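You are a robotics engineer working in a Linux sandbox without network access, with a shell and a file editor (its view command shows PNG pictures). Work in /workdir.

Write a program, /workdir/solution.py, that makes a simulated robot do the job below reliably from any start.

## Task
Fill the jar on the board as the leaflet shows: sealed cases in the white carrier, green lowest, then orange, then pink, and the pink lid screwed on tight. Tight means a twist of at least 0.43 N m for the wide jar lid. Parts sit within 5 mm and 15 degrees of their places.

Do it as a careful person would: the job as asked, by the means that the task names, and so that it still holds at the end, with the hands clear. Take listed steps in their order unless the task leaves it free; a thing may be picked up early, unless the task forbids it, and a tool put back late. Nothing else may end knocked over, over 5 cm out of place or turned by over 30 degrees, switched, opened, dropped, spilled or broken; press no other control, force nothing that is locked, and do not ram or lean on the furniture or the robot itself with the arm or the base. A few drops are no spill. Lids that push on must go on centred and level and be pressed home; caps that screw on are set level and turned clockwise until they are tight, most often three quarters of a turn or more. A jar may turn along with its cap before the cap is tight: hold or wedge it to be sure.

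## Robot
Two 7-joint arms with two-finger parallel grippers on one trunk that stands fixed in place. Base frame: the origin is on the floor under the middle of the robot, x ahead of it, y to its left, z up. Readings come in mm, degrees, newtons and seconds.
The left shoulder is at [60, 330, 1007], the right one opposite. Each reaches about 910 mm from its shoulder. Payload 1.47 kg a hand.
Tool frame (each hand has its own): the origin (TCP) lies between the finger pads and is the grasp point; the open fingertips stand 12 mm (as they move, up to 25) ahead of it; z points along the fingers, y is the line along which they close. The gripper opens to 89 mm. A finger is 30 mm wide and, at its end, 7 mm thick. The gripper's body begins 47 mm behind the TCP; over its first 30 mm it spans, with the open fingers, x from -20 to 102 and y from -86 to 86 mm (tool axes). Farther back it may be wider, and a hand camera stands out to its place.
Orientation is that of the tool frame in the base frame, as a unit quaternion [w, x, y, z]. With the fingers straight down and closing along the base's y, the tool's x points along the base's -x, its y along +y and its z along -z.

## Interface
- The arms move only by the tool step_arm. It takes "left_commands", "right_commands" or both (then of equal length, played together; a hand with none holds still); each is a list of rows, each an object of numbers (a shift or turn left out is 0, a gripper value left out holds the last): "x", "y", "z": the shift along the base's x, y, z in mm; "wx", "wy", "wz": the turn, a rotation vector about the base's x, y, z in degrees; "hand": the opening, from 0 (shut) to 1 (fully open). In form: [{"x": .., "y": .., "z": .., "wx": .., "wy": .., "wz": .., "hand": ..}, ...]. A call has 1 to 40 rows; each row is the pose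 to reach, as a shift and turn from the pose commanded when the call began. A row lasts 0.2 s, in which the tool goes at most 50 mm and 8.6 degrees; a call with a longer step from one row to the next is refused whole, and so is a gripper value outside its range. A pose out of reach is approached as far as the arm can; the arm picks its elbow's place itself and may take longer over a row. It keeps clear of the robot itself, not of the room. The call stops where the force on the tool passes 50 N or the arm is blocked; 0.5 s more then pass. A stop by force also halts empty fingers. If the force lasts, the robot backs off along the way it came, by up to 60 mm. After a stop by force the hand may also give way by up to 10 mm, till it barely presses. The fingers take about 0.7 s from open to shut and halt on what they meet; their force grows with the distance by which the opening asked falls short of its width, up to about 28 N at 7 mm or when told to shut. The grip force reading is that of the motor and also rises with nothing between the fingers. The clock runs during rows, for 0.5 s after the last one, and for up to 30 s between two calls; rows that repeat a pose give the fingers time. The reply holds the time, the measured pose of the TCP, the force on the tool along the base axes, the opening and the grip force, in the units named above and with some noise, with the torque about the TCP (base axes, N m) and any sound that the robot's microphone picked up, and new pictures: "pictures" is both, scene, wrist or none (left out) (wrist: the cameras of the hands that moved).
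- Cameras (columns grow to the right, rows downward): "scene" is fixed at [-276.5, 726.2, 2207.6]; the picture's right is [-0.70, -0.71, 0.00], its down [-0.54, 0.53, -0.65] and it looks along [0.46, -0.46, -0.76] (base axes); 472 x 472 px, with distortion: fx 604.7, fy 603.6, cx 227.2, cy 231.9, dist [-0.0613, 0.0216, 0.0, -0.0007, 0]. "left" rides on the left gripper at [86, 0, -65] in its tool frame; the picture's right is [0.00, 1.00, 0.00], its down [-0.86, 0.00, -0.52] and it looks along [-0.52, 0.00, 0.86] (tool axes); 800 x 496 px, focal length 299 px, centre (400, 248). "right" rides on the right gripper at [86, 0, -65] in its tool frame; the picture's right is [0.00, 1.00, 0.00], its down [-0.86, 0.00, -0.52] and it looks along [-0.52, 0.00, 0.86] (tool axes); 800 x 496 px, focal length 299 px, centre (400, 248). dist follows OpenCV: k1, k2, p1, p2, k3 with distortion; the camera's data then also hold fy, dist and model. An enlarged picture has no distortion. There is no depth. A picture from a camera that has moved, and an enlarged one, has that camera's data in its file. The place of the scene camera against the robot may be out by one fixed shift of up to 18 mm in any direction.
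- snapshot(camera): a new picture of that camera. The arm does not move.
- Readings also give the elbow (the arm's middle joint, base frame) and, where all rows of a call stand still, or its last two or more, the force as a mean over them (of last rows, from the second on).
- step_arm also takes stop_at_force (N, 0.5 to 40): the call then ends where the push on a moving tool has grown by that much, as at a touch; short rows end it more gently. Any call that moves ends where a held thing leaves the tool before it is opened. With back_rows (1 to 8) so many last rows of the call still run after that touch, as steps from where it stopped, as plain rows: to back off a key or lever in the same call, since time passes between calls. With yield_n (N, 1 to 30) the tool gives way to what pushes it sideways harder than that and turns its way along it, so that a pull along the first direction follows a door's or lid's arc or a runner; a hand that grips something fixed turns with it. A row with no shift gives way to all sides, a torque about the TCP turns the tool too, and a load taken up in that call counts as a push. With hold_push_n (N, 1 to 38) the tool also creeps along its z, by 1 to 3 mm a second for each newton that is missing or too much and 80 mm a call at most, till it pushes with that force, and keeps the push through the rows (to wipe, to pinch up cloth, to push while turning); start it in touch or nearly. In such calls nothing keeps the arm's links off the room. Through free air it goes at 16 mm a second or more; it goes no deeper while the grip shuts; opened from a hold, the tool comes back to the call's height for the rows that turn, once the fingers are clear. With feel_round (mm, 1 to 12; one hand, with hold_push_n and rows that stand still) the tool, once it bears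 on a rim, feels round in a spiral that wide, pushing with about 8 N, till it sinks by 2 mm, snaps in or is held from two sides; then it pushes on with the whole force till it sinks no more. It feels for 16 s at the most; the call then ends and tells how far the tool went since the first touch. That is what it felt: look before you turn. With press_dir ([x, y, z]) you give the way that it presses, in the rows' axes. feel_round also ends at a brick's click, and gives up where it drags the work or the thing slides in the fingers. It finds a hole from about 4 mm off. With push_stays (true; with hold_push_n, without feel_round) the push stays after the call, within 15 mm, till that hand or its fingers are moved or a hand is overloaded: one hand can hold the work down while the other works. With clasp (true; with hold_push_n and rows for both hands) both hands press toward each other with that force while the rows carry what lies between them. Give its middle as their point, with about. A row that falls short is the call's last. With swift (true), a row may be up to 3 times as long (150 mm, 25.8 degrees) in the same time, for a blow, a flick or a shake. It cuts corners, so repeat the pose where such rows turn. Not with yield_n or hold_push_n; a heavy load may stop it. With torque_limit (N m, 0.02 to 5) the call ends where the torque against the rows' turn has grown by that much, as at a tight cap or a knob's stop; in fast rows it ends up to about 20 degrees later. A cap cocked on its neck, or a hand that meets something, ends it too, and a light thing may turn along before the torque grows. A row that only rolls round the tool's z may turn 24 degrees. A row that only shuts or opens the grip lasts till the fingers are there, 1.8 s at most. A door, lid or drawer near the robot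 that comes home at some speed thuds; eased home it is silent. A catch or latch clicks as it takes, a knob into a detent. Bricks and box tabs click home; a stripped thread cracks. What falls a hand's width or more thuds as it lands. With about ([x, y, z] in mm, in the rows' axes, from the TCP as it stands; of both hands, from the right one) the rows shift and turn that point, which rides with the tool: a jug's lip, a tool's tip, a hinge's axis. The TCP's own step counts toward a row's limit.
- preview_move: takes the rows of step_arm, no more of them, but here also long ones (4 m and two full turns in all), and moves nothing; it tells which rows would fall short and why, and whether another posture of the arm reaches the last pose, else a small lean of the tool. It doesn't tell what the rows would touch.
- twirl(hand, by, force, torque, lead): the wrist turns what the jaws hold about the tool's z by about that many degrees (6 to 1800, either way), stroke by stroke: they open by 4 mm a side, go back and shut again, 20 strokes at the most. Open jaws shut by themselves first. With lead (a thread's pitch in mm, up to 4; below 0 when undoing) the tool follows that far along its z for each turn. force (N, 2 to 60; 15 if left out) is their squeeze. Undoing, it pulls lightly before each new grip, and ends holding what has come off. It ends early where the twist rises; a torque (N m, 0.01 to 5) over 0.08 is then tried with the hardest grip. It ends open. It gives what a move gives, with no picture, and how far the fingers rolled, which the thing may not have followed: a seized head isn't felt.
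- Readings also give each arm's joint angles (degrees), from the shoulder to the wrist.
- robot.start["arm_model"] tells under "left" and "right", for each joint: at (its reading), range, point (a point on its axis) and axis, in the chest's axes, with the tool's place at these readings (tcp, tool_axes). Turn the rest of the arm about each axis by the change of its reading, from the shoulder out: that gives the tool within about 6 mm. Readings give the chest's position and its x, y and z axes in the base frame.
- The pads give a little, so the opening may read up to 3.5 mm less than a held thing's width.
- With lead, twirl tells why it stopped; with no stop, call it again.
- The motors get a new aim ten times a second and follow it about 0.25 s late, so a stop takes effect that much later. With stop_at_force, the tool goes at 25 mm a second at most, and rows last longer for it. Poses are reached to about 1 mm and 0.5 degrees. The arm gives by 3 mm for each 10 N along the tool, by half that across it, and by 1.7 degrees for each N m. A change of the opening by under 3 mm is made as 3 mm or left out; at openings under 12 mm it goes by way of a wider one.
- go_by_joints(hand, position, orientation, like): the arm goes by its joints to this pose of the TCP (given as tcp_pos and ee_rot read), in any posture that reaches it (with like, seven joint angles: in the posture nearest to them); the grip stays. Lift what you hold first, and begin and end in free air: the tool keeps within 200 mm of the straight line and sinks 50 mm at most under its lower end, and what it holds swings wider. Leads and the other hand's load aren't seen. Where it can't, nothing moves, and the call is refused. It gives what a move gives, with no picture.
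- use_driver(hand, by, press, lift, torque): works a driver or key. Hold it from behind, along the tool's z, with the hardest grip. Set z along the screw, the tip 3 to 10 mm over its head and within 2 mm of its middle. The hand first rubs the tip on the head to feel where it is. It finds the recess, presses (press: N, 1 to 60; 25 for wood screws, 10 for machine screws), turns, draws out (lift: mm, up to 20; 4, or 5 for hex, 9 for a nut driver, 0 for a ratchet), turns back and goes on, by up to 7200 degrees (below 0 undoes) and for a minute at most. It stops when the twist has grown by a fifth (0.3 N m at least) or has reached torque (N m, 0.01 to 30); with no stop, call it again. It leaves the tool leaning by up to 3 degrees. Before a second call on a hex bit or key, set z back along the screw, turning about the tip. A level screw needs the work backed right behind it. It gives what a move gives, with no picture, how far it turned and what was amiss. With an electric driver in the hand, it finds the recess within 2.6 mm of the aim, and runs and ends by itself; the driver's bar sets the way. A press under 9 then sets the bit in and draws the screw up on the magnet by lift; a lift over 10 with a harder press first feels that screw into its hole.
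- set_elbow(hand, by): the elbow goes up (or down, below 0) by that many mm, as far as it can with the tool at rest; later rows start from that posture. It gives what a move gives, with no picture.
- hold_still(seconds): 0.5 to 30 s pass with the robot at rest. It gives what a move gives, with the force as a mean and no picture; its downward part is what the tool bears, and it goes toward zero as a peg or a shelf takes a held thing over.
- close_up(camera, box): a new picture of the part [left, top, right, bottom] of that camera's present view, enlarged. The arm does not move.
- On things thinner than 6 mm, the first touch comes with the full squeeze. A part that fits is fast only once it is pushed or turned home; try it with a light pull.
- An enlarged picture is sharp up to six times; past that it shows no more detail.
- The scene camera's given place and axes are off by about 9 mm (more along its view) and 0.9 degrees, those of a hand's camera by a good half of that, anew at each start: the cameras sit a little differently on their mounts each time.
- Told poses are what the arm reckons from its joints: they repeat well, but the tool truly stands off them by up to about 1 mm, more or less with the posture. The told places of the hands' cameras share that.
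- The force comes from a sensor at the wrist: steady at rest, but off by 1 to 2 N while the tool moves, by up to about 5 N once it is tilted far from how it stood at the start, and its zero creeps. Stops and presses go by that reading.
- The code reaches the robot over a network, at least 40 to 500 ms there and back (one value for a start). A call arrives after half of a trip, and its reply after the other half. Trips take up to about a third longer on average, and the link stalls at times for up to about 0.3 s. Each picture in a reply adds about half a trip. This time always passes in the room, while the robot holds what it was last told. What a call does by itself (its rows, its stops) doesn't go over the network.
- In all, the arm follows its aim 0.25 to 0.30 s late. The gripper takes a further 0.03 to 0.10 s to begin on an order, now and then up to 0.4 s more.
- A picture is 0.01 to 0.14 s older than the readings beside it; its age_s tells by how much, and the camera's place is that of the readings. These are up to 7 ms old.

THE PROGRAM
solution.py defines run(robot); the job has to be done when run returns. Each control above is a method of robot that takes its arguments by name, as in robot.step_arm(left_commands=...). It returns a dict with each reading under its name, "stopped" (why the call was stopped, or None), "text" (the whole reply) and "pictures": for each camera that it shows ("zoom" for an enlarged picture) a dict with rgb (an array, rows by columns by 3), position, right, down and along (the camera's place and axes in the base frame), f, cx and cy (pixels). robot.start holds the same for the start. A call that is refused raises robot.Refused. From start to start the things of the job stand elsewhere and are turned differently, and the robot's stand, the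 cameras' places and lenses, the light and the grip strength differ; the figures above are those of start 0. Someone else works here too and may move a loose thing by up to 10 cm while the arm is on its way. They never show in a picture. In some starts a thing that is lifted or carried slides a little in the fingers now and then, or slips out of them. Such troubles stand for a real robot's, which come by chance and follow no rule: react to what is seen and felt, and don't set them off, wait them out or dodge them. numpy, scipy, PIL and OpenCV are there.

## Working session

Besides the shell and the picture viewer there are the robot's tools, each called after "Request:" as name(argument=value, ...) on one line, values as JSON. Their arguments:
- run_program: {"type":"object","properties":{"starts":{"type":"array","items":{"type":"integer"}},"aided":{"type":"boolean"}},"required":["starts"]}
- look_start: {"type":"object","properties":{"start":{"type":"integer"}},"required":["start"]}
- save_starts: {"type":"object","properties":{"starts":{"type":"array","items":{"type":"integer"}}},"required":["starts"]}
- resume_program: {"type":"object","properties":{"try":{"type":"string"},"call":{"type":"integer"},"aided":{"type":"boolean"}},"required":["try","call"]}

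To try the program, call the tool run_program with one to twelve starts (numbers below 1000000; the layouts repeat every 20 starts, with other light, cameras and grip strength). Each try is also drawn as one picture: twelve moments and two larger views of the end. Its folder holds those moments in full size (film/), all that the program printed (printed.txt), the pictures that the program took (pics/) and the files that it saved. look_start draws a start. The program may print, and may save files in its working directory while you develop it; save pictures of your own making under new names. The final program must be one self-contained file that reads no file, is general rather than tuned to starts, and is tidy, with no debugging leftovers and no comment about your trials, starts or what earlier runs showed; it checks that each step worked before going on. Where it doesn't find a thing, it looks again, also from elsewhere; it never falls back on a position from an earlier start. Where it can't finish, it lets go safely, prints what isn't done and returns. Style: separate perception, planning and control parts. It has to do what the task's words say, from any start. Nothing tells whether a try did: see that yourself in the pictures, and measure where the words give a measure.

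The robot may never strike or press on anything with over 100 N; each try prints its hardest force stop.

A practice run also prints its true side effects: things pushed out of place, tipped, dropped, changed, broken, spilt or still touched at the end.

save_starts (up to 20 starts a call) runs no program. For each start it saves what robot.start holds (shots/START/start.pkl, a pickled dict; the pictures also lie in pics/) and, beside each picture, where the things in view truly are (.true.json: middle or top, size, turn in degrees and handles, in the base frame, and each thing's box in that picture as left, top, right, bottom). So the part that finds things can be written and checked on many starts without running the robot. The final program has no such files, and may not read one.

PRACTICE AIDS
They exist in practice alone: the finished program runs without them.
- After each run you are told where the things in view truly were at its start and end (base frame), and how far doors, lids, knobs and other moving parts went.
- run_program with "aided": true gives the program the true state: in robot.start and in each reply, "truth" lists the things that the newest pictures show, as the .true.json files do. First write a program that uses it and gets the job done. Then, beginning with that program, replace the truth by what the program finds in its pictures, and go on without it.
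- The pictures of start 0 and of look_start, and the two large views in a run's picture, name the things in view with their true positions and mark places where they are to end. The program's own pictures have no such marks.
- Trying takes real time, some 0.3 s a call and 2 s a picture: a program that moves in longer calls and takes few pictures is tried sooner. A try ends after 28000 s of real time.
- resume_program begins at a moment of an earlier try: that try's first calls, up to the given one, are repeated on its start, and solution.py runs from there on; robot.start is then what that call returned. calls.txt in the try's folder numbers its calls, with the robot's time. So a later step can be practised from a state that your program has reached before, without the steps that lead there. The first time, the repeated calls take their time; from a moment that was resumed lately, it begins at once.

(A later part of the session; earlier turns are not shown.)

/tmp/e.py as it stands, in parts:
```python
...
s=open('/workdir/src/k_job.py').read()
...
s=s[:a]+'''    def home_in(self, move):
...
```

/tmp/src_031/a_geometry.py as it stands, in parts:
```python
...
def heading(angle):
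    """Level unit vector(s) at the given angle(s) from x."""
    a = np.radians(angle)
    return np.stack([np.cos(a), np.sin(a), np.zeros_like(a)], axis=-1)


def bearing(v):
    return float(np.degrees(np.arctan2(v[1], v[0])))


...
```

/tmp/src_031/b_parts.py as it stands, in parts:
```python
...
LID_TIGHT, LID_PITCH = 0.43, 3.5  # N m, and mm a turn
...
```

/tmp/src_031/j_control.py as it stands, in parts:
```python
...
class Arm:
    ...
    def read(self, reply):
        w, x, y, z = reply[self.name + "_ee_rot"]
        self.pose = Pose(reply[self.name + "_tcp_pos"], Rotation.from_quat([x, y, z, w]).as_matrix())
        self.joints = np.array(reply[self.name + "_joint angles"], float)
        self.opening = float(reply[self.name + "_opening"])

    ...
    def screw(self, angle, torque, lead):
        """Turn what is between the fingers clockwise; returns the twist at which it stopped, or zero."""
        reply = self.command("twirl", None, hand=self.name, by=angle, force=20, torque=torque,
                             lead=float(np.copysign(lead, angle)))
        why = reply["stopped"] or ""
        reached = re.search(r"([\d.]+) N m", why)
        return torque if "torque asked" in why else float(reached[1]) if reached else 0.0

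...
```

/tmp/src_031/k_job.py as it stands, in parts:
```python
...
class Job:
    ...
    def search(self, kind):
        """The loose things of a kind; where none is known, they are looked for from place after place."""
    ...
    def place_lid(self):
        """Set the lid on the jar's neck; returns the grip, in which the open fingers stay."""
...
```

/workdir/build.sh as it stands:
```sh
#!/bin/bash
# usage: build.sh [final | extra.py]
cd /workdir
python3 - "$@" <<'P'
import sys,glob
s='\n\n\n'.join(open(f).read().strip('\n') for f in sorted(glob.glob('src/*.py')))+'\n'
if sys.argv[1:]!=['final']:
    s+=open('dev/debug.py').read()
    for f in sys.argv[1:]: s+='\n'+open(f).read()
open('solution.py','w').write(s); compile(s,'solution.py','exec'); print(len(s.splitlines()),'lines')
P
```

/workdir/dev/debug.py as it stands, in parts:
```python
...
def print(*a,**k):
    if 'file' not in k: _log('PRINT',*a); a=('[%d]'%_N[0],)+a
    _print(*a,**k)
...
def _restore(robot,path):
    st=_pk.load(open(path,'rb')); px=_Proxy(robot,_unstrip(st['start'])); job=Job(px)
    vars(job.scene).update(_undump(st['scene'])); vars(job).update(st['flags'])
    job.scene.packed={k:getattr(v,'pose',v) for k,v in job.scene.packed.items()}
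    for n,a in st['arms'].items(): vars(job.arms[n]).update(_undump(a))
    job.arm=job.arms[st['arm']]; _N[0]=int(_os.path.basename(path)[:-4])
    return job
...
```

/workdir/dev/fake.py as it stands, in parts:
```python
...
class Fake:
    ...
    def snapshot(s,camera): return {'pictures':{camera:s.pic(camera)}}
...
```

```bash
cd /workdir; cat src/f_find.py
```

```text
# =====================================================================================
# Perception: finding the parts
# =====================================================================================


def disk(radius):
    return cv2.getStructuringElement(cv2.MORPH_ELLIPSE, (2 * round(radius) + 1,) * 2)


def shadow(view, solids, border):
    """A mask of the pixels that placed solids cover, with a border of so many pixels."""
    mask = np.zeros(view.rgb.shape[:2], np.uint8)
    for solid, where in solids:
        pixels = view.project(where.apply(solid.corners))
        cv2.fillConvexPoly(mask, cv2.convexHull(np.clip(pixels, -1e4, 1e4).astype(np.int32)), 1)
    return cv2.dilate(mask, disk(border))


def hidden(view, points):
    """Which points lie outside the picture or behind the hand."""
    pixels = view.project(points)
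    return ~view.shows(pixels) | (sample(shadow(view, view.screens, 2), pixels) > 0)


def sweep(views, outline, z, xs, ys):
    """How well a flat outline at height z matches the pictures at each place of a grid."""
    step = xs[1] - xs[0]
    cells = np.round(outline.points[:, :2] / step).astype(int)
    pad = np.abs(cells).max(0)
    gx, gy = (np.arange(-p, len(a) + p) * step + a[0] for a, p in zip((xs, ys), pad))
    plane = grid(gx, gy, [z]).reshape(len(gx), len(gy), 3)
    normals = outline.tangents[:, 1::-1] * [1, -1]
    normals = normals * np.sign((normals * outline.outward[:, :2]).sum(1))[:, None]
    score = np.zeros((len(xs), len(ys)), np.float32)
    for view in views:
        top = cv2.GaussianBlur(sample(view.log, view.project(plane)), (0, 0), 0.8)
        seen = ndimage.binary_erosion(~hidden(view, plane), iterations=2)
        slopes = np.concatenate(np.gradient(top, axis=(0, 1)), axis=2) * seen[..., None]
        for (i, j), normal, contrast in zip(cells + pad, normals, outline.contrast):
            direction = np.outer(normal, contrast).ravel().astype(np.float32)
            score += np.tanh(slopes[i:i + len(xs), j:j + len(ys)] @ direction / 0.025)
    return score / (len(cells) * len(views))


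def peaks(score, xs, ys, count, apart):
    size = int(apart / (xs[1] - xs[0]))
    spots = np.argwhere(score == ndimage.maximum_filter(score, size))
    spots = sorted(spots, key=lambda ij: -score[tuple(ij)])[:count]
    return [(score[i, j], xs[i], ys[j]) for i, j in spots]


def find_board(views, heights=np.arange(737.0, 790.0, 8.0)):
    """The board's frame, from its edges, the chocks and the jar's foot."""
    chocks = joined(polygon(chock.corners[[1, 3, 7, 5]], 3, BRIGHTER) for chock in CHOCKS)
    pattern = BOARD_EDGES + chocks + polygon(JAR_FOOT.corners[8:], 3, away_from("white"))
    xs, ys = np.arange(300.0, 850.0, 4.0), np.arange(-300.0, 300.0, 4.0)
    _, x, y, z = max(peaks(sweep(views, pattern, z, xs, ys), xs, ys, 1, 40)[0] + (z,) for z in heights)
    return fit_outline(views, lambda view, pose: BOARD_EDGES + JAR_MODEL.outline(view, pose),
                       Pose([x, y, z]), [10, 10, 10, 0, 0, 3], [8, 6, 4, 3, 2], tolerance=1.2)


def fit_jar(views, pose, freedom=(3, 3, 2, 0, 0, 1)):
    return fit_outline(views, jar_outline, pose, freedom, [3, 2, 1.2, 0.8], faint=0.03, tolerance=0.5)


def chroma(view):
    return view.log @ TO_CHROMA.T.astype(np.float32) - view.board_chroma.astype(np.float32)


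def board_chroma(view, board):
    """The colour of the bare board as this camera sees it."""
    points = board.apply(grid(np.arange(*BOARD_X, 6.0), np.arange(*BOARD_Y, 6.0), [0]))
    return np.median(sample(view.log, view.project(points[~hidden(view, points)])), axis=0) @ TO_CHROMA.T


def colour_mask(view, colour):
    u, v = np.moveaxis(cv2.GaussianBlur(chroma(view), (0, 0), 0.7), 2, 0)
    tint = u + 0.4 * v  # the same in warm and in cool light
    return {"green": tint < -0.5,
            "orange": (u > 0.27) & (v < 0.1 - 0.6 * u) & (u > -0.4 * v),
            "pink": (tint > 0.5) & (v > 0.15),
            "lid": (tint > 0.13) & (tint < 0.45) & (v > 0.1 + 0.3 * u)}[colour]


@dataclass
class Patch:
    """A convex piece of a picture, with its place and its size (mm²) if it lay at some height."""
    hull: np.ndarray
    middle: np.ndarray
    area: float

    @staticmethod
    def about(view, pixels, z):
        hull = cv2.convexHull(np.float32(pixels))[:, 0]
        middle = view.on_level((hull.min(0) + hull.max(0)) / 2, z)
        slant = view.camera.local(middle)[2] / np.linalg.norm(middle - view.camera.p)
        return Patch(hull, middle, cv2.contourArea(hull) * slant / view.scale(middle) ** 2)


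def patches(view, colour, z, areas):
    """The patches of a colour whose size lies within `areas`. Pieces that a seal parts are joined."""
    size = max(1, int(1.5 * view.scale(view.on_level(view.size / 2, z)))) | 1
    mask = cv2.morphologyEx(colour_mask(view, colour).astype(np.uint8), cv2.MORPH_OPEN, np.ones((size, size)))
    mask = cv2.morphologyEx(mask, cv2.MORPH_CLOSE, np.ones((size + 2, size + 2)))
    contours = cv2.findContours(mask, cv2.RETR_EXTERNAL, cv2.CHAIN_APPROX_SIMPLE)[0]
    found = []
    for piece in (Patch.about(view, contour[:, 0], z) for contour in contours):
        if piece.area > 60:
            for other in found:
                both = Patch.about(view, np.r_[piece.hull, other.hull], z)
                if both.area < min(1500, 2 * (piece.area + other.area)):
                    piece, found = both, [patch for patch in found if patch is not other]
            found.append(piece)
    return [patch for patch in found if areas[0] < patch.area < areas[1]]


def leanings(tilts):
    """Turns that lean the z axis by each of the tilts, toward all sides."""
    return np.array([turn(tilt * heading(side)) for tilt in tilts
                     for side in np.linspace(0, 360, max(1, round(26 * np.sin(np.radians(tilt)))), endpoint=False)])


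CASE_TURNS = np.array([lean @ turn([0, 0, yaw]) for lean in leanings([0, 13, 26, 40, 90, 154, 167, 180])
                       for yaw in range(0, 360, 10)])
LID_TURNS = leanings([0, 6, 12, 18])


def match_hull(view, hull, middle, solid, turns):
    """For each turn of a solid, where it best fills a patch's hull, and by how much (mm) it misses."""
    ray = unit(middle - view.camera.p)
    across = unit(np.cross(view.camera.R[:, 1], ray))
    axes = np.c_[across, np.cross(ray, across), ray]
    ways = heading(np.arange(0, 360, 15.0))[:, :2]
    seen = view.rays(hull) @ axes
    reach = (seen[:, :2] / seen[:, 2:] @ ways.T).max(0) + 0.5 / view.f
    distance = np.linalg.norm(middle - view.camera.p)
    corners = (solid.corners @ turns.transpose(0, 2, 1) @ axes).astype(np.float32)
    model = (corners[..., :2] / (distance + corners[..., 2:]) @ ways.T.astype(np.float32)).max(1)
    design = np.concatenate([np.broadcast_to(ways, model.shape + (2,)), model[..., None]], axis=2)
    normal = design.transpose(0, 2, 1)
    answer = np.linalg.solve(normal @ design, (normal @ reach)[..., None])
    miss = np.sqrt((((design @ answer)[..., 0] - reach) ** 2).mean(1)) * distance
    answer = answer[..., 0]
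    places = view.camera.p + np.c_[answer[:, :2], np.ones(len(turns))] @ axes.T * distance / answer[:, 2:]
    return places, miss


def seal_match(view, colour, places, turns):
    """For each pose of a case: paleness where its seals would be, less that beside them."""
    paleness = np.clip(1 - chroma(view) @ np.float32(CHROMA[colour]) / np.sum(np.square(CHROMA[colour])), 0, 1)
    score = np.zeros(len(turns))
    for corners, facing in ((SEAL_TOP, UP), (SEAL_SIDE, heading(0))):
        middle = corners.mean(0)
        on = middle + 0.6 * (np.r_[corners, [middle]] - middle)
        beside = np.concatenate([middle + 0.3 * (corners - middle) + [0, side, 0] for side in (-8, 8)])
        values = sample(paleness, view.project(places[:, None] + np.r_[on, beside] @ turns.transpose(0, 2, 1)))
        shown = (unit(view.camera.p - places) * (turns @ facing)).sum(1)
        score += (values[:, :len(on)].mean(1) - values[:, len(on):].mean(1) - 0.25) * np.clip(2 * shown - 0.2, 0, 1)
    return score


def find_cases(view, colour, z, wanted, ledge):
    """The cases of a colour in one picture.

    `wanted` picks the patches by their place, and `ledge` tells where a case has something to lean on.
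    """
    turns = CASE_TURNS
    tilts = np.degrees(np.arccos(np.clip(turns[:, 2, 2], -1, 1)))
    found = []
    for patch in patches(view, colour, z, (400, 2300)):
        if not wanted(patch.middle) or not view.shows(patch.hull).all():
            continue
        places, miss = match_hull(view, patch.hull, patch.middle, CASE_BODY, turns)
        cost = miss - 1.5 * seal_match(view, colour, places, turns)
        fits = []
        for low, high in ((-1, 1), (1, 45), (1, 45), (89, 91), (135, 179), (179, 181)):
            costs = np.where((tilts > low) & (tilts < high), cost, np.inf)
            best = np.argmin(costs)
            sway = 12 if high - low > 2 else 3
            fits.append(MODELS[colour].fit([view], Pose(places[best], turns[best]), (4, 4, 6, sway, sway, 10)))
            cost[(turns * turns[best]).sum((1, 2)) > 1 + 2 * np.cos(np.radians(12))] = np.inf

        def merit(fit):
            askew = abs(wrap(fit.pose.tilt, 90)) > 8
            return (fit.support + 0.35 * sealed(view, colour, fit.pose) - 0.05 * (fit.pose.tilt > 45)
                    - askew * (0.02 if ledge(fit.pose.p) else 0.15))

        found.append(max(fits, key=merit))
    return found


def sealed(view, colour, pose):
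    return seal_match(view, colour, pose.p[None], pose.R[None])[0]


def edge_score(view, outline, pose, reach=1.0):
    """Share of an outline that has an edge of the picture close by."""
    pixels, normals = project_outline(view, pose, outline)
    scale = view.scale(pose.p)
    strength = find_edges(view, pixels, normals, outline.contrast, max(reach * scale, 1.0), max(scale, 1.0))[1]
    return float(np.mean(view.shows(pixels) * strength / (strength + 0.04))) if len(outline) else 0.0


def find_carrier(views, model, z, xs, ys, wanted, last_yaw):
    """The upright carrier, by its disc and then its pins and post. Of its three like turns, the nearest is taken."""
    disc = circle(50.5, 0, 48, OFF_WHITE)
    disc_model = Model(model.bodies[:1])
    fits = [Fit(Pose(), 0.0)]
    spots = [(x, y) for _, x, y in peaks(sweep(views, disc, z + 3, xs, ys), xs, ys, 8, 40) if wanted([x, y, z])]
    for x, y in spots[:3]:
        place = fit_outline(views, disc_model.outline, Pose([x, y, z]), [4, 4, 4, 0, 0, 0], [4, 3, 2],
                            faint=0.04, tolerance=1.0).pose.p
        pose = max((Pose.level(place, last_yaw + yaw) for yaw in range(-60, 60, 3)),
                   key=lambda at: sum(edge_score(view, model.outline(view, at), at) for view in views))
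        fits.append(model.fit(views, pose, (4, 4, 3, 0, 0, 5)))
    return max(fits, key=lambda fit: fit.support)


def find_lid(view, z, wanted):
    """The lid, lying on or near the height z."""
    fits = [Fit(Pose(), 0.0)]
    for patch in patches(view, "lid", z + LID_SKIRT, (5000, 18000)):
        if wanted(patch.middle):
            rim = patch.middle - LID_SKIRT * UP
            places, miss = match_hull(view, patch.hull, rim, LID_CAP, LID_TURNS)
            best = np.argmin(miss)
            for pose in (Pose(places[best], LID_TURNS[best]), Pose(rim)):
                fits.append(LID_MODEL.fit([view], pose, (10, 10, 8, 6, 6, 0), (8, 5, 3, 2, 1.2, 0.8)))
    return max(fits, key=lambda fit: fit.support)


def find_held(view, model, pose):
    """A thing that had this pose between the fingers and may have slid or swung; all in the tool's frame."""
    steps = [(0, 0, 0, 0, 0, 0), (0, 0, 7, 0, 0, 0), (0, 0, 3, 0, 12, 0), (0, 0, 3, 0, -12, 0)]
    freedom = (3, 0.03 * pose.p[2], 3, 3, 6, 3)
    fits = [model.fit([view], pose.stepped(np.array(step)), freedom, FAIR_REACHES) for step in steps]
    return max(fits, key=lambda fit: fit.support + 0.1 * (fit is fits[0]))


def find_carrier_in_jar(view, model, last_yaw):
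    """The carrier on the jar's floor; the view is one in the board's frame."""
    starts = [Pose.level(JAR_FLOOR * UP, last_yaw + yaw) for yaw in range(-60, 60, 10)]
    starts += [Pose.level(JAR_FLOOR * UP + 4 * heading(side), last_yaw) for side in range(0, 360, 45)]
    return max((model.fit([view], start, (4, 4, 0.7, 0, 0, 5), WIDE_REACHES) for start in starts),
               key=lambda fit: fit.support)


def find_lid_on_jar(view):
    """The lid on the jar's neck; the view is one in the board's frame."""
    return max((LID_MODEL.fit([view], Pose(LID_LOOSE * UP), (spread, spread, 5, spread + 1, spread + 1, 0), reaches)
                for spread, reaches in ((3, (5, 3, 2, 1.2, 0.8)), (10, (16, 10, 6, 4, 2, 1.2, 0.8)))),
               key=lambda fit: fit.support)


def cover(view, colour, pose):
    """The share of a case's top, if it had this pose, that has the colour in the picture; nan if it is hidden."""
    top = pose.apply(grid(span(12, 2), span(12, 2), [CASE_HEIGHT / 2]))
    pixels = view.project(top[view.sees(top)])
    return sample(colour_mask(view, colour).astype(np.float32), pixels).mean() if len(pixels) > 15 else np.nan


def find_seated(view, colour, seat):
    """The case on or near a seat of the carrier."""
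    starts = [Pose.level([0, 0, 0], yaw) for yaw in span(30, 10)] + [Pose([-1.5, y, 0]) for y in (-5, 5)]
    return max((MODELS[colour].fit([view], seat * start, (3, 3, 1, 3, 3, 6), FAIR_REACHES)
                for start in starts), key=lambda fit: fit.support)


# The space round the carrier as cells, and a case as points that fill it, in every turn that looks different.
CELL = 2.0
CELL_AXES = span(90, CELL), span(90, CELL), np.arange(-25.0, 125.0, CELL)
CASE_FILL = grid(span(16, 8), span(16, 8), span(8, 8))
CASE_FILL = CASE_FILL[CASE_BODY.holds(CASE_FILL, 0)]
STRAY_TURNS = np.array([lean @ turn([0, 0, yaw]) for lean in leanings(range(0, 91, 15)) for yaw in range(0, 90, 15)])


def carve(views, colour, known, radius):
    """The cells that the pictures allow for a case of this colour, and those of them that no known case explains.

    The views are in the carrier's frame, and have the carrier and all known cases as screens.
    """
    cells = grid(*CELL_AXES)
    shown, odd = [], np.zeros(len(cells), bool)
    for view in views:
        mask, pixels, scale = colour_mask(view, colour).astype(np.uint8), view.project(cells), view.scale(30 * UP)
        shown.append(sample(cv2.morphologyEx(mask, cv2.MORPH_CLOSE, disk(6 * scale)), pixels) > 0)
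        odd |= sample(mask & ~shadow(view, [(CASE_BLOCK, pose) for pose in known], 2.5 * scale), pixels) > 0
    free = (np.sum(shown, 0) >= 2) & (cells[:, 2] > 0) & (np.linalg.norm(cells[:, :2], axis=1) < radius)
    for solid, where in views[0].screens:
        free[free] = ~solid.holds(where.local(cells[free]), -1.0)
    for view, coloured in zip(views, shown):
        free[free & ~coloured] = ~view.sees(cells[free & ~coloured])
    shape = [len(axis) for axis in CELL_AXES]
    return free.reshape(shape), (free & odd).reshape(shape)


def stray_guesses(free, odd):
    """Poses in which a case fills the cells best, for each steepness, each also let down to the carrier's floor."""
    depth = ndimage.distance_transform_edt(free) - ndimage.distance_transform_edt(~free)
    worth = np.clip(depth, -3, 0.5) + odd
    centres = np.flatnonzero((depth > 1.5) & ndimage.binary_dilation(odd, iterations=3))
    centres = centres[np.argsort(-ndimage.uniform_filter(worth, 9).take(centres))[:900]]
    offsets = np.round(CASE_FILL @ STRAY_TURNS.transpose(0, 2, 1) / CELL).astype(int) @ np.array(free.strides)
    scores = np.array([worth.take(centres[:, None] + offset, mode="clip").mean(1) for offset in offsets])
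    places = grid(*CELL_AXES)[centres[scores.argmax(1)]]
    poses = [Pose(places[k], STRAY_TURNS[k]) for k in np.argsort(-scores.max(1))]
    for low, high in itertools.pairwise((-1, 10, 35, 50, 80, 91)):
        for pose in [pose for pose in poses if low < pose.tilt < high][:4]:
            yield pose
            gap = pose.apply(CASE_BODY.corners)[:, 2].min() - CARRIER_FLOOR
            if 2 < abs(gap) < 12:
                yield pose.shifted(-gap * UP)


def find_stray(views, colour, free, odd):
    """A case that lies anyhow on the carrier, short of which of its faces is which; see carve()."""
    model = Model(MODELS[colour].bodies, faint=MODELS[colour].faint)
    starts, best = list(stray_guesses(free, odd)), []
    for _ in range(4):
        fits = [model.fit(views, start, (3, 3, 3, 9, 9, 9), FAIR_REACHES) for start in starts]
        best = sorted(best + fits, key=lambda fit: -fit.support)[:2]
        if best[1].support > 0.5:
            break
        starts = [fit.pose * Pose(R=turn(axis)) for fit in best for axis in 14 * np.r_[np.eye(3), -np.eye(3)]]
    return best[0]
```

```bash
cd /workdir; cat src/c_core.py src/d_calib.py src/e_models.py; cat dev/data.py; ls dev exp
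```

```text
# =====================================================================================
# Perception: pictures and the fitting of outlines
# =====================================================================================


class View:
    """A picture and the pose of the camera that took it (x right, y down, z ahead)."""

    def __init__(self, picture, camera, screens=(), board_chroma=(0.25, -0.32)):
        self.camera = camera
        self.screens = list(screens)  # (solid, pose) of what is in the way
        self.board_chroma = np.array(board_chroma)
        self.f = float(picture["f"])
        self.centre = np.array([picture["cx"], picture["cy"]], float) - 0.5
        self.rgb = np.asarray(picture["rgb"], np.float32)
        self.size = np.array(self.rgb.shape[1::-1])
        self.smooth = cv2.GaussianBlur(self.rgb, (0, 0), 0.8) + np.float32(0.04 * np.percentile(self.rgb[::4, ::4], 90) + 1)
        self.log = np.log(self.smooth)

    def within(self, frame):
        """The same view, with all places counted in another frame."""
        view, back = copy.copy(self), frame.inverse()
        view.camera = back * self.camera
        view.screens = [(solid, back * where) for solid, where in self.screens]
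        return view

    def behind(self, screens):
        """The same view, with more things that may be in the way."""
        view = copy.copy(self)
        view.screens = self.screens + list(screens)
        return view

    def project(self, points):
        q = self.camera.local(points)
        return self.centre + self.f * q[..., :2] / np.maximum(q[..., 2:], 1e-3)

    def rays(self, pixels):
        q = (np.asarray(pixels, float) - self.centre) / self.f
        return np.concatenate([q, np.ones_like(q[..., :1])], axis=-1) @ self.camera.R.T

    def on_level(self, pixels, z):
        """Where the rays through these pixels meet the height z."""
        rays = self.rays(pixels)
        return self.camera.p + rays * (z - self.camera.p[2]) / np.minimum(rays[..., 2:], -1e-3)

    def scale(self, point):
        """Pixels per mm at a point."""
        return self.f / max(self.camera.local(point)[2], 1.0)

    def shows(self, pixels, margin=2):
        return np.all((pixels >= margin) & (pixels <= self.size - 1 - margin), axis=-1)

    def sees(self, points):
        """Which points have nothing between them and the camera."""
        seen = np.ones(len(points), bool)
        for solid, where in self.screens:
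            seen &= ~solid.hides(where.local(points), where.local(self.camera.p), 1.0)
        return seen


def sample(image, pixels):
    """Bilinear samples of an image at an array of pixel places (..., 2)."""
    pixels = np.asarray(pixels, np.float32)
    flat = pixels.reshape(-1, 2)
    padded = np.zeros((-(-len(flat) // 512) * 512, 2), np.float32)
    padded[:len(flat)] = flat
    values = cv2.remap(image, padded.reshape(-1, 512, 2), None, cv2.INTER_LINEAR,
                       borderMode=cv2.BORDER_REPLICATE)
    return values.reshape(len(padded), -1)[:len(flat)].reshape(pixels.shape[:-1] + image.shape[2:])


@dataclass
class Outline:
    """Points on the edges of a thing, in its own frame."""
    points: np.ndarray
    tangents: np.ndarray
    outward: np.ndarray   # any direction that leads from the thing across the edge
    contrast: np.ndarray  # expected change of log colour on the way out; zero if unknown

    def __getitem__(self, keep):
        return Outline(self.points[keep], self.tangents[keep], self.outward[keep], self.contrast[keep])

    def __add__(self, other):
        return Outline(*(np.concatenate([a, b]) for a, b in zip(vars(self).values(), vars(other).values())))

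    def __len__(self):
        return len(self.points)


GAMMA = 2.2  # a lens blurs light, not pixel values
BRIGHTER = np.ones(3) / np.sqrt(3)
ANY = np.zeros(3)


def line(start, end, count, outward, contrast=ANY):
    points = np.linspace(np.array(start, float), np.array(end, float), count)
    same = np.ones((count, 1))
    return Outline(points, same * unit(points[-1] - points[0]), same * outward, same * contrast)


def circle(radius, z, count, contrast=ANY):
    angles = np.arange(count) * 360.0 / count
    return Outline(radius * heading(angles) + z * UP, heading(angles + 90), heading(angles),
                   np.ones((count, 1)) * contrast)


def joined(outlines):
    outlines = list(outlines)
    return sum(outlines[1:], outlines[0])


def project_outline(view, pose, outline):
    """Pixel places of an outline and its outward normals in the picture."""
    pixels = view.project(pose.apply(outline.points))
    along = unit(view.project(pose.apply(outline.points + 0.05 * outline.tangents)) - pixels)
    normals = np.stack([along[:, 1], -along[:, 0]], axis=1)
    out = view.project(pose.apply(outline.points + 0.05 * outline.outward)) - pixels
    return pixels, normals * np.where((normals * out).sum(1) < 0, -1, 1)[:, None]


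def find_edges(view, pixels, normals, contrast, reach, width):
    """For each point the offset (px) along its normal to the best edge, and that edge's strength."""
    spacing = max(0.5, reach / 16)
    offsets = span(reach + 6 * spacing, spacing)
    sideways = np.linspace(-width, width, 5)[:, None, None, None] * (normals[:, ::-1] * [1, -1])[:, None]
    places = pixels[:, None] + offsets[:, None] * normals[:, None] + sideways
    profiles = sample(view.smooth, places).mean(0) ** GAMMA
    slopes = ndimage.gaussian_filter1d(profiles, 1.4, axis=1, order=1, mode="nearest") * 3.5 / GAMMA
    slopes = (slopes / ndimage.gaussian_filter1d(profiles, 6.0 / spacing, axis=1, mode="nearest"))[:, 5:-5]
    offsets = offsets[5:-5]
    known = contrast.any(1)[:, None]
    strength = np.where(known, (slopes * contrast[:, None]).sum(2), np.linalg.norm(slopes, axis=2))
    peaks = (strength[:, 1:-1] >= strength[:, :-2]) & (strength[:, 1:-1] >= strength[:, 2:])
    nearness = np.exp(-0.8 * (offsets[1:-1] / reach) ** 2)
    best = np.argmax(np.where(peaks, strength[:, 1:-1] * nearness, -1), axis=1) + 1
    rows = np.arange(len(best))
    before, at, after = (strength[rows, best + k] for k in (-1, 0, 1))
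    vertex = np.clip(0.5 * (after - before) / (2 * at - before - after + 1e-9), -0.5, 0.5)
    return offsets[best] + vertex * spacing, np.where(peaks[rows, best - 1], np.maximum(at, 0), 0)


@dataclass
class Fit:
    pose: Pose
    support: float  # share of the outline that lies on an edge of the picture


def fit_outline(views, outline_of, pose, freedom, reaches, faint=0.08, tolerance=0.4):
    """Move a pose till the thing's outline lies on the edges of the pictures.

    outline_of(view, pose) gives the outline that a view should show. `freedom` holds the spread
    allowed for the shift and the turn about the first pose, `reaches` how far (mm) edges are sought
    in each round, and `faint` the strength below which an edge counts less.
    """
    first, support = pose, 0.0
    stiffness = np.r_[1 / np.maximum(np.array(freedom, float), 1e-3), 1 / 0.15] ** 2
    for reach in reaches:
        rows, misses, weights = [], [], []
        for view in views:
            outline = outline_of(view, pose)
            pixels, normals = project_outline(view, pose, outline)
            seen = view.shows(pixels, 3)
            if not seen.any():
                continue
            outline, pixels, normals = outline[seen], pixels[seen], normals[seen]
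            scale = view.scale(pose.apply(outline.points.mean(0)))
            offsets, strength = find_edges(view, pixels, normals, outline.contrast,
                                           max(reach * scale, 1.5), max(0.6 * scale, 1.0))
            columns = [((view.project(pose.stepped(step).apply(outline.points)) - pixels) * normals).sum(1)
                       for step in 0.01 * np.eye(6)]
            # The last column lets the whole outline swell a little, as blur makes it do.
            rows.append(np.c_[np.array(columns).T / (0.01 * scale), np.ones(len(pixels))])
            misses.append(offsets / scale)
            weights.append(strength ** 2 / (strength ** 2 + faint ** 2))
        if not rows:
            return Fit(pose, 0.0)
        rows, misses, weights = map(np.concatenate, (rows, misses, weights))
        strayed, step = np.r_[first.step_to(pose), 0], np.zeros(7)
        for width in (reach, reach / 2, reach / 3, reach / 4, reach / 4):
            width = max(width, tolerance / 2)
            w = weights / (1 + ((misses - rows @ step) / width) ** 2) ** 2 / (2 * width) ** 2
            step = np.linalg.solve(rows.T @ (rows * w[:, None]) + np.diag(stiffness),
                                   rows.T @ (w * misses) - stiffness * strayed)
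        pose = pose.stepped(step)
        support = float(np.mean(weights * np.exp(-0.5 * ((misses - rows @ step) / tolerance) ** 2)))
    return Fit(pose, support)
# =====================================================================================
# Perception: where a hand's camera truly sits
# =====================================================================================

NOMINAL_MOUNT = Pose([86.3, 0.0, -64.8], turn([0, -31.15, 0]) @ turn([0, 0, 90]))

# Edges of a fully open finger as its camera sees them, in the tool frame: ends, points, way out.
FINGER_EDGES = (
    ((8.0, 44.7, 11.3), (-11.0, 44.7, 11.3), 12, (0, -1, 0.3)),
    ((-15.0, 44.53, 6.0), (-15.0, 44.52, -22.0), 16, (-0.3, -1, 0)),
    ((15.15, 51.85, 9.0), (15.15, 51.88, 1.6), 8, (0.3, 1, 0)),
    ((7.65, 58.4, -1.0), (7.65, 58.49, -17.5), 12, (0.3, 1, 0)),
    ((14.45, 48.0, 11.12), (14.45, 50.8, 11.12), 4, (1, 0, 1)),
)


def measure_mount(pictures):
    """The camera's pose in the tool frame, from the outline of the open fingers in its pictures."""
    views = [View(picture, NOMINAL_MOUNT) for picture in pictures]
    outline = joined(line(np.multiply(a, mirror), np.multiply(b, mirror), count, np.multiply(out, mirror), BRIGHTER)
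                     for mirror in ((1, 1, 1), (1, -1, 1)) for a, b, count, out in FINGER_EDGES)
    normals = project_outline(views[0], Pose(), outline)[1]
    shift = np.zeros(3)
    for across, along, step, gap in ((18, 40, 1.5, 4), (2, 3, 0.5, 2)):
        shifts = shift + grid(span(across, step), span(across, step), span(along, 1.5 * step)) @ NOMINAL_MOUNT.R.T
        pixels = views[0].project(outline.points + shifts[:, None])
        score = 0
        for view in views:
            grey = cv2.GaussianBlur(view.log.mean(2), (0, 0), 1.0)
            rise = sample(grey, pixels + gap * normals) - sample(grey, pixels - gap * normals)
            score = score + np.clip(rise, -0.7, 0.7).mean(1)
        shift = shifts[np.argmax(score)]
    fit = fit_outline(views, lambda view, pose: outline, Pose(shift), [6, 6, 8, 1.2, 1.2, 1.2],
                      [1.5, 1.0, 0.7, 0.5], faint=0.15, tolerance=0.2)
    return Fit(fit.pose.inverse() * NOMINAL_MOUNT, fit.support)
# =====================================================================================
# Perception: how the parts look
# =====================================================================================

# Colour as (log red/green, log blue/green), less that of the board in the same light.
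CHROMA = {"green": (-1.1, -0.3), "orange": (0.52, -0.72), "pink": (0.68, 0.6),
          "lid": (0.12, 0.35), "white": (-0.17, 0.27)}
TO_CHROMA = np.array([[1.0, -1.0, 0.0], [0.0, -1.0, 1.0]])


def away_from(colour):
    """The change of log colour at the edge of a thing of this colour, whatever the shade."""
    return -unit(np.array(CHROMA[colour]) @ TO_CHROMA)


def silhouette(solid, view, pose, spacing, contrast):
    pixels = view.project(pose.apply(solid.corners))
    ring = cv2.convexHull(pixels.astype(np.float32), returnPoints=False)[:, 0]
    ring = np.r_[ring, ring[:1]]
    run = np.r_[0, np.cumsum(np.linalg.norm(np.diff(pixels[ring], axis=0), axis=1))]
    middle = solid.corners.mean(0)
    count = int(np.clip(run[-1] / (spacing * view.scale(pose.apply(middle))), 4, 200))
    at = (np.arange(count) + 0.5) * run[-1] / count
    k = np.clip(np.searchsorted(run, at) - 1, 0, len(ring) - 2)
    a, b = solid.corners[ring[k]], solid.corners[ring[k + 1]]
    points = a + (b - a) * ((at - run[k]) / (run[k + 1] - run[k] + 1e-9))[:, None]
    return Outline(points, unit(b - a), unit(points - middle), np.ones((count, 1)) * contrast)


def polygon(corners, count, contrast=ANY):
    """The sides of a flat polygon, short of its corners."""
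    corners = np.asarray(corners, float)
    return joined(line(a + 0.15 * (b - a), b - 0.15 * (b - a), count, unit((a + b) / 2 - corners.mean(0)), contrast)
                  for a, b in zip(corners, np.roll(corners, 1, axis=0)))


# How far (mm) edges are sought, round by round, when a pose is known well, fairly and roughly.
CLOSE_REACHES = (2.5, 1.8, 1.2, 0.8)
FAIR_REACHES, WIDE_REACHES = (4, *CLOSE_REACHES), (6, 4, *CLOSE_REACHES)


@dataclass
class Model:
    """The look of a part: (solid, spacing, contrast) bodies and (outline, facing) marks on them."""
    bodies: list
    marks: list = field(default_factory=list)
    faint: float = 0.04
    load: list = field(default_factory=list)  # poses of the cases that it carries

    def fit(self, views, pose, freedom, reaches=CLOSE_REACHES):
        blur = 1.0 / views[0].scale(pose.p)
        return fit_outline(views, self.outline, pose, freedom, reaches, self.faint, max(0.4, 0.65 * blur))

    def outline(self, view, pose):
        """The edges that the view should show."""
        eye = pose.local(view.camera.p)
        pieces = [silhouette(solid, view, pose, spacing, contrast) for solid, spacing, contrast in self.bodies]
        pieces += [mark[(unit(eye - mark.points) * facing).sum(1) > 0.25] for mark, facing in self.marks]
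        outline = joined(pieces)
        if len(self.bodies) > 1:
            for solid, _, _ in self.bodies:
                outline = outline[~solid.hides(outline.points, eye, -0.3)]
        return outline[view.behind((CASE_BLOCK, pose * case) for case in self.load).sees(pose.apply(outline.points))]


SEAL_TOP = np.array([[5.9, -5.1, 9.1], [15.5, -5.1, 9.1], [15.5, 5.1, 9.1], [5.9, 5.1, 9.1]])
SEAL_SIDE = np.array([[17.2, -5.1, -5.8], [17.2, -5.1, 6.7], [17.2, 5.1, 6.7], [17.2, 5.1, -5.8]])


def case_model(colour):
    off_seal = unit(-away_from(colour) - 0.6 * BRIGHTER)
    return Model([(CASE_BODY, 2.0, away_from(colour))],
                 [(polygon(SEAL_TOP, 5, off_seal), UP), (polygon(SEAL_SIDE, 3, off_seal), heading(0))], faint=0.06)


OFF_WHITE = unit(away_from("white") - 0.35 * BRIGHTER)
CARRIER_MODEL = Model(
    [(CARRIER_DISC, 5.0, OFF_WHITE), (CARRIER_POST, 4.0, ANY), (CARRIER_KNOB, 2.0, ANY)]
    + [(pin, 4.0, OFF_WHITE) for pin in CARRIER_PINS],
    [(polygon(CARRIER_POST.corners[3:], 5), UP)], faint=0.025)
LID_MODEL = Model([(LID_CAP, 4.0, away_from("lid"))])
MODELS = {"carrier": CARRIER_MODEL, "lid": LID_MODEL, **{colour: case_model(colour) for colour in LAYERS}}

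BOARD_EDGES = polygon([[BOARD_X[i], BOARD_Y[j], 0] for i, j in ((0, 0), (1, 0), (1, 1), (0, 1))], 24,
                      unit([0.4, 0.4, -0.8]))
JAR_MODEL = Model([(JAR_FOOT, 5.0, away_from("white"))] + [(chock, 3.0, BRIGHTER) for chock in CHOCKS])


def jar_outline(view, pose):
    """Foot, chocks and those stretches of the rim that the thread does not cross."""
    eye = unit(pose.local(view.camera.p)[:2])
    outer = circle(JAR_MOUTH + 2, JAR_HEIGHT, 90, away_from("white"))
    inner = circle(JAR_MOUTH, JAR_HEIGHT, 90, -away_from("white"))
    rim = outer[outer.outward[:, :2] @ eye < -0.1] + inner[inner.outward[:, :2] @ eye > 0.7]
    return Model(JAR_MODEL.bodies, [(rim, UP)]).outline(view, pose)
exec(open('/workdir/dev/see.py').read().split("if __name__")[0])
def run_views(d):
    """[(call, kind, view)] with the run's own calibration, and the board."""
    R=replies(d); cks=sorted(glob.glob(d+'/ck/*.pkl'),key=lambda f:int(os.path.basename(f)[:-4]))
    if R[0][2].get('time_s',0)>0 or len(cks)<2: return [],None
    st=load(cks[1]); f=d+'/mounts.pkl'
    if not os.path.exists(f):
        M={}
        for h in SIDES:
            ps=[picture(R,n) for n,(c,kw,r) in enumerate(R[:13]) if c=='snapshot' and kw['camera']==h]
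            m=measure_mount(ps).pose; M[h]=(m.p,m.R)
        pickle.dump(M,open(f,'wb'))
    M=load(f); out=[]; op={}
    for n,(c,kw,r) in enumerate(R):
        if not isinstance(r,dict): continue
        for h in SIDES:
            if h+'_opening' in r: op[h]=r[h+'_opening']
        if c in('snapshot','close_up'):
            h=kw['camera']; p=picture(R,n); T=told(p)*NOMINAL_MOUNT.inverse()
            v=View(p,T*Pose(*M[h]),[(s,T) for s in finger_solids(op[h])],st['arms'][h]['board_chroma']); v.tool=T; v.opening=op[h]; v.arm=h
            out.append((n,c,v))
    return out,Pose(*st['scene']['board'][1:])
def ck_state(d,n):
    st=load(f'{d}/ck/{n}.pkl')
    def und(o):
        if isinstance(o,tuple) and len(o)==3 and isinstance(o[0],str) and o[0]=='Pose': return Pose(o[1],o[2])
        if isinstance(o,tuple) and len(o)==3 and isinstance(o[0],str) and o[0]=='Thing': return Thing(o[1],und(o[2]))
        if isinstance(o,list): return [und(x) for x in o]
        if isinstance(o,dict): return {k:und(x) for k,x in o.items()}
        return o
    s=Scene(); vars(s).update(und(st['scene'])); return s,und(st['arms']),st
def ck_views(d,calls,first=0):
    """views at these calls, calibrated as the next checkpoint has it"""
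    R=replies(d); cks=sorted(int(os.path.basename(f)[:-4]) for f in glob.glob(d+'/ck/*.pkl'))
    s,arms,_=ck_state(d,min([c for c in cks if c>=max(calls)] or [cks[-1]])); out=[]
    for n in calls:
        c,kw,r=R[n-first]; h=kw['camera']; p=picture(R,n-first); T=told(p)*NOMINAL_MOUNT.inverse()
        op=next(x[2][h+'_opening'] for x in R[n-first::-1] if isinstance(x[2],dict) and h+'_opening' in x[2])
        v=View(p,T*arms[h]['mount'],[(q,T) for q in finger_solids(op)],arms[h]['board_chroma']); v.tool=T; v.truth=r.get('truth'); out.append(v)
    return out,s
dev:
ba.pkl
ba.py
base.py
centre_data.py
data.py
debug.py
drops.py
ed.py
fake.py
kin.py
learn_fingers.py
lib.py
logs.py
mont.py
odrops.py
plantest.py
rect.py
redrop.py
see.py
strays.pkl
strays.py
straytest.py
sub.py

exp:
drop.py
drop1.py
drop2.py
drop3.py
drop4.py
odrop.py
odrop2.py
res.py
settle.py
stress.py
tw1.py
tw2.py
tw3.py
tw4.py
```

```bash
cd /workdir; cat > dev/jarerr.py <<'E'
import re,glob,sys,numpy as np
np.set_printoptions(precision=1,suppress=True,linewidth=220)
def vec(s): return np.array([float(x) for x in s.split()])
rows=[]
for d in sorted(sum((glob.glob('runs/%s_start*'%r) for r in sys.argv[1:]),[])):
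    L=open(d+'/log.txt').read().split('\n'); arm=None; out=[]; board=None; closing=False
    for l in L:
        m=re.search(r'view (\w) f',l)
        if m: arm=m[1]
        if '===== close_jar' in l: closing=True
        m=re.search(r'fit_jar sup ([\d.]+) \[(.*?)\] yaw (\S+)',l)
        if m:
            board=vec(m[2]); T=np.array([round((board[0]-437)/50)*50+437,round((board[1]-10)/50)*50+10,761])
            out.append(('J' if not closing else 'Jheld',arm,float(m[1]),board-T))
        m=re.search(r'find_lid_on_jar sup ([\d.]+) \[(.*?)\]',l)
        if m and closing: out.append(('L',arm,float(m[1]),board+vec(m[2])-T))
        m=re.search(r'(\w) twir +\[(.*?)\]',l)
        if m: out.append(('tw',m[1],0,vec(m[2])-T))
    print(d[5:], ' | '.join('%s %s %.2f %s'%(k,a,s,v) for k,a,s,v in [out[1]]+out[-5:]))
E
python3 dev/jarerr.py 030 031
```

```text
030_start660 J r 0.55 [ 0.3 -0.2 -0.6] | J l 0.44 [ 1.2 -0.8 -1.6] | Jheld r 0.40 [ 0.6  0.3 -1.7] | L r 0.52 [ 0.3  0.2 87.6] | tw r 0.00 [ -0.2   0.7 135.3] | L r 0.70 [ 0.2  1.3 84.1]
030_start661 J r 0.33 [ 1.5 -0.8 -1.9] | J r 0.40 [-0.8  0.1 -1.4] | Jheld r 0.46 [-1.3  0.5 -1.5] | L r 0.50 [-0.8  0.8 87. ] | tw r 0.00 [ -1.5   1.1 134.5] | L r 0.55 [-0.7  0.9 83.3]
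030_start662 J r 0.63 [-0.4 -0.9 -0.6] | J r 0.50 [-1.  -1.6 -0.1] | Jheld r 0.48 [ 0.3 -1.7 -0.2] | L r 0.52 [-0.7 -1.4 88.3] | tw r 0.00 [ -0.3  -0.5 135.5] | L r 0.69 [-0.1 -1.9 84.5]
030_start663 J r 0.52 [ 0.3  0.  -0.4] | J r 0.58 [1.4 0.4 0.1] | Jheld r 0.38 [ 1.1 -0.5  0.2] | L r 0.55 [ 1.7 -0.9 88.8] | tw r 0.00 [  0.7   0.  136.9] | L r 0.68 [ 2.  -0.1 85.4]
030_start664 J r 0.44 [ 0.4  0.7 -0.9] | J r 0.59 [ 1.6  0.2 -0.4] | J r 0.61 [ 1.6  0.2 -0.5] | J r 0.60 [ 1.6  0.2 -0.5] | J r 0.60 [ 1.6  0.2 -0.5] | J r 0.61 [ 1.6  0.1 -0.4]
030_start665 J r 0.43 [-1.8  0.  -0.7] | J l 0.49 [-1.5  0.7 -1.3] | Jheld l 0.41 [-1.7  0.5 -1.4] | L l 0.53 [-2.2  0.1 87.5] | tw l 0.00 [ -0.9  -1.  133.7] | L l 0.65 [-1.7 -1.7 83.9]
030_start666 J r 0.53 [ 1.  -0.3 -2.1] | J l 0.46 [ 2.   0.5 -0.6] | Jheld l 0.35 [ 1.9 -0.1 -0.7] | L l 0.51 [ 1.3  1.1 88.2] | tw l 0.00 [  0.3   0.1 136.1] | L l 0.51 [-0.1  0.1 84.7]
030_start667 J r 0.60 [-0.1 -0.5 -0.4] | J l 0.49 [-0.3 -1.1  0. ] | Jheld l 0.40 [ 0.  -1.6 -0.1] | L l 0.53 [-0.8 -0.9 88.3] | tw l 0.00 [  1.3   0.1 136.9] | L l 0.68 [ 0.1  0.  84.7]
030_start668 J r 0.61 [ 0.2 -0.4 -0.7] | J l 0.59 [ 1.3 -0.2 -0.3] | Jheld l 0.46 [ 1.  -0.8 -0.5] | L l 0.60 [ 1.1  0.4 88.4] | tw l 0.00 [ -0.6   0.5 135.5] | L l 0.56 [-0.5  0.3 84.8]
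030_start669 J r 0.45 [-0.3  0.5 -0.7] | J r 0.57 [0.5 0.9 0.2] | Jheld r 0.40 [ 0.7 -0.4  0.3] | L r 0.51 [ 0.8 -0.1 87.6] | tw r 0.00 [  0.3  -1.1 135.2] | L r 0.66 [ 0.5  0.2 84.1]
030_start670 J r 0.52 [ 1.2  0.4 -1.2] | J l 0.51 [ 1.4  0.3 -0.2] | Jheld l 0.49 [ 1.5 -0.5 -0.4] | L l 0.61 [ 1.3  1.2 88.1] | tw l 0.00 [  0.8   0.6 142.5] | L l 0.58 [ 0.1  0.6 83.9]
030_start671 J r 0.43 [ 0.5  0.3 -0.4] | J r 0.59 [2.2 0.1 0.4] | Jheld r 0.44 [ 1.9 -0.1  0.5] | L r 0.50 [ 1.6 -0.4 88.8] | tw r 0.00 [  0.8  -1.2 136.3] | L r 0.59 [ 2.1 -0.8 85.3]
031_start672 J r 0.59 [ 0.9  0.6 -0.8] | J l 0.45 [ 2.1  0.8 -0.7] | Jheld l 0.40 [ 1.2  0.2 -0.7] | L l 0.54 [ 0.7  0.6 88.4] | tw l 0.00 [  0.2   0.5 135. ] | L l 0.51 [-0.6 -0.4 84.7]
031_start673 J r 0.61 [ 0.  -0.5 -0.6] | J l 0.59 [ 0.2 -0.6 -0.5] | Jheld r 0.45 [-0.3 -0.3 -0.5] | L r 0.52 [ 0.  -0.1 87.3] | tw r 0.00 [ -0.1   0.2 135.4] | L r 0.50 [ 0.1 -0.7 83.6]
031_start674 J r 0.57 [-0.4  0.6  0.1] | J l 0.46 [-0.5  1.3  0.1] | Jheld l 0.37 [-1.5  1.1  0.3] | L l 0.56 [-1.2  0.4 88.1] | tw l 0.00 [ -0.7  -0.2 134.9] | L l 0.56 [-1.  -0.3 84.9]
031_start675 J r 0.40 [ 0.1 -2.  -0.5] | J l 0.50 [ 1.2 -2.5 -1.3] | Jheld r 0.35 [ 0.1 -1.2 -1.1] | L r 0.52 [-1.3  0.  87.7] | tw r 0.00 [  0.1   0.1 134.5] | L r 0.59 [-0.1  0.  83.8]
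031_start676 J r 0.57 [-0.1 -0.4 -1.9] | J r 0.61 [-0.5  0.8 -1.3] | Jheld r 0.42 [-0.5 -0.5 -1.1] | L r 0.52 [-0.1  0.2 86.9] | tw r 0.00 [  0.1  -1.  133.8] | L r 0.63 [ 0.1 -0.4 83.5]
031_start677 J r 0.51 [-0.7 -0.8 -0.1] | J l 0.55 [-0.5 -2.3 -0.2] | Jheld r 0.30 [-1.9 -2.5 -0.3] | L r 0.50 [-0.8 -1.6 87.9] | tw r 0.00 [  0.   -0.4 135.2] | L r 0.71 [ 0.1 -0.1 84.7]
031_start678 J r 0.55 [ 0.7 -0.3 -1.5] | J l 0.48 [ 2.6 -0.2 -0.3] | Jheld l 0.48 [ 1.9 -1.  -0.2] | L l 0.53 [ 1.1  0.  88.7] | tw l 0.00 [  1.1  -0.2 135.6] | L l 0.55 [ 0.  -1.4 85.2]
031_start679 J r 0.61 [-0.4 -0.5 -0.7] | J l 0.55 [-0.8  0.2 -0.4] | Jheld r 0.48 [-0.8  0.2 -0.4] | L r 0.56 [-0.6  0.8 87.4] | tw r 0.00 [ -0.2   0.  140.3] | L r 0.73 [-0.3  1.  83.8]
031_start680 J r 0.53 [ 0.8  0.4 -0.9] | J l 0.49 [ 1.8  0.9 -0.8] | Jheld r 0.34 [ 1.5  0.9 -1. ] | L r 0.51 [ 0.8  0.9 87.9] | tw r 0.00 [  0.7  -0.6 135.2] | L r 0.52 [ 0.6 -0.3 84.4]
031_start681 J r 0.54 [ 0.6 -0.1 -0.6] | J l 0.56 [ 2.4 -0.2 -0.5] | Jheld r 0.49 [ 2.5 -0.8 -0.6] | L r 0.57 [ 0.8 -0.1 88.5] | tw r 0.00 [  1.    0.4 137.5] | L r 0.54 [ 0.1 -0.6 84.9]
031_start682 J r 0.61 [ 0.3 -0.9 -1.1] | J r 0.59 [ 1.6 -0.5 -0.7] | Jheld r 0.35 [ 1.5 -0.7 -0.9] | L r 0.57 [ 0.6 -0.3 87.9] | tw r 0.00 [  0.8  -0.8 135.5] | L r 0.64 [ 0.9 -0.7 84.4]
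031_start683 J r 0.52 [ 0.1 -0.4 -2.3] | J r 0.57 [-0.6 -2.2 -0.8] | Jheld r 0.41 [ 0.  -2.1 -0.7] | L r 0.53 [-0.8 -1.7 87.7] | tw r 0.00 [ -0.5  -1.  135.6] | L r 0.66 [-0.4 -1.9 84.4]
```

```bash
cd /workdir; cat > exp/lid.py <<'E'
_REF=[None]
def _truth(job,label):
    T={}
    for cam in ('scene',job.arm.name):
        t=job.arm.robot.snapshot(camera=cam)['truth']; t=t.get('things',t) if isinstance(t,dict) else t
        for x in t: T[(x['name'],tuple(x['centre']))]=x
    T=list(T.values()); J=np.array([round((job.scene.board.p[0]-437)/50)*50+437,round((job.scene.board.p[1]-10)/50)*50+10])
    s=label
    for n in ('case carrier','wide jar','wide jar lid'):
        for x in T:
            if x['name']==n and np.linalg.norm(np.array(x['centre'][:2])-J)<20: s+=' | %s %s z%.0f y%.0f t%.0f'%(n.split()[-1],np.array(x['centre'][:2])-J,x['centre'][2],x['yaw'],x['tilt'])
    C={}
    for x in T:
        if x['name']=='sealed case':
            q=np.array(x['centre'][:2])-J; b=round((bearing(np.r_[q,0])-180)/120)%3
            C[(round((x['centre'][2]-778)/18),b)]=q-27.5*heading(180+120*b)[:2]
    if _REF[0] is None: _REF[0]=C
    both=[k for k in C if k in _REF[0]]
    s+=' | n%d mean %s worst %.1f shift %s'%(len(C),np.mean(list(C.values()),0),max(map(np.linalg.norm,C.values())),np.mean([C[k]-_REF[0][k] for k in both],0))
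    print(s)
E
cat > exp/lid1.py <<'E'
def RESUME(robot):
    job=_restore(robot,'/workdir/runs/031_start681/ck/231.pkl')
    _truth(job,'before')
    job.place_lid(); _truth(job,'placed'); arm=job.arm
    for k in range(6):
        tw=arm.screw(70, 1.3*LID_TIGHT, LID_PITCH); _truth(job,'twirl %.2f'%tw)
        if tw>0.4: break
E
./build.sh exp/lid.py exp/lid1.py
```

```text
2490 lines
```

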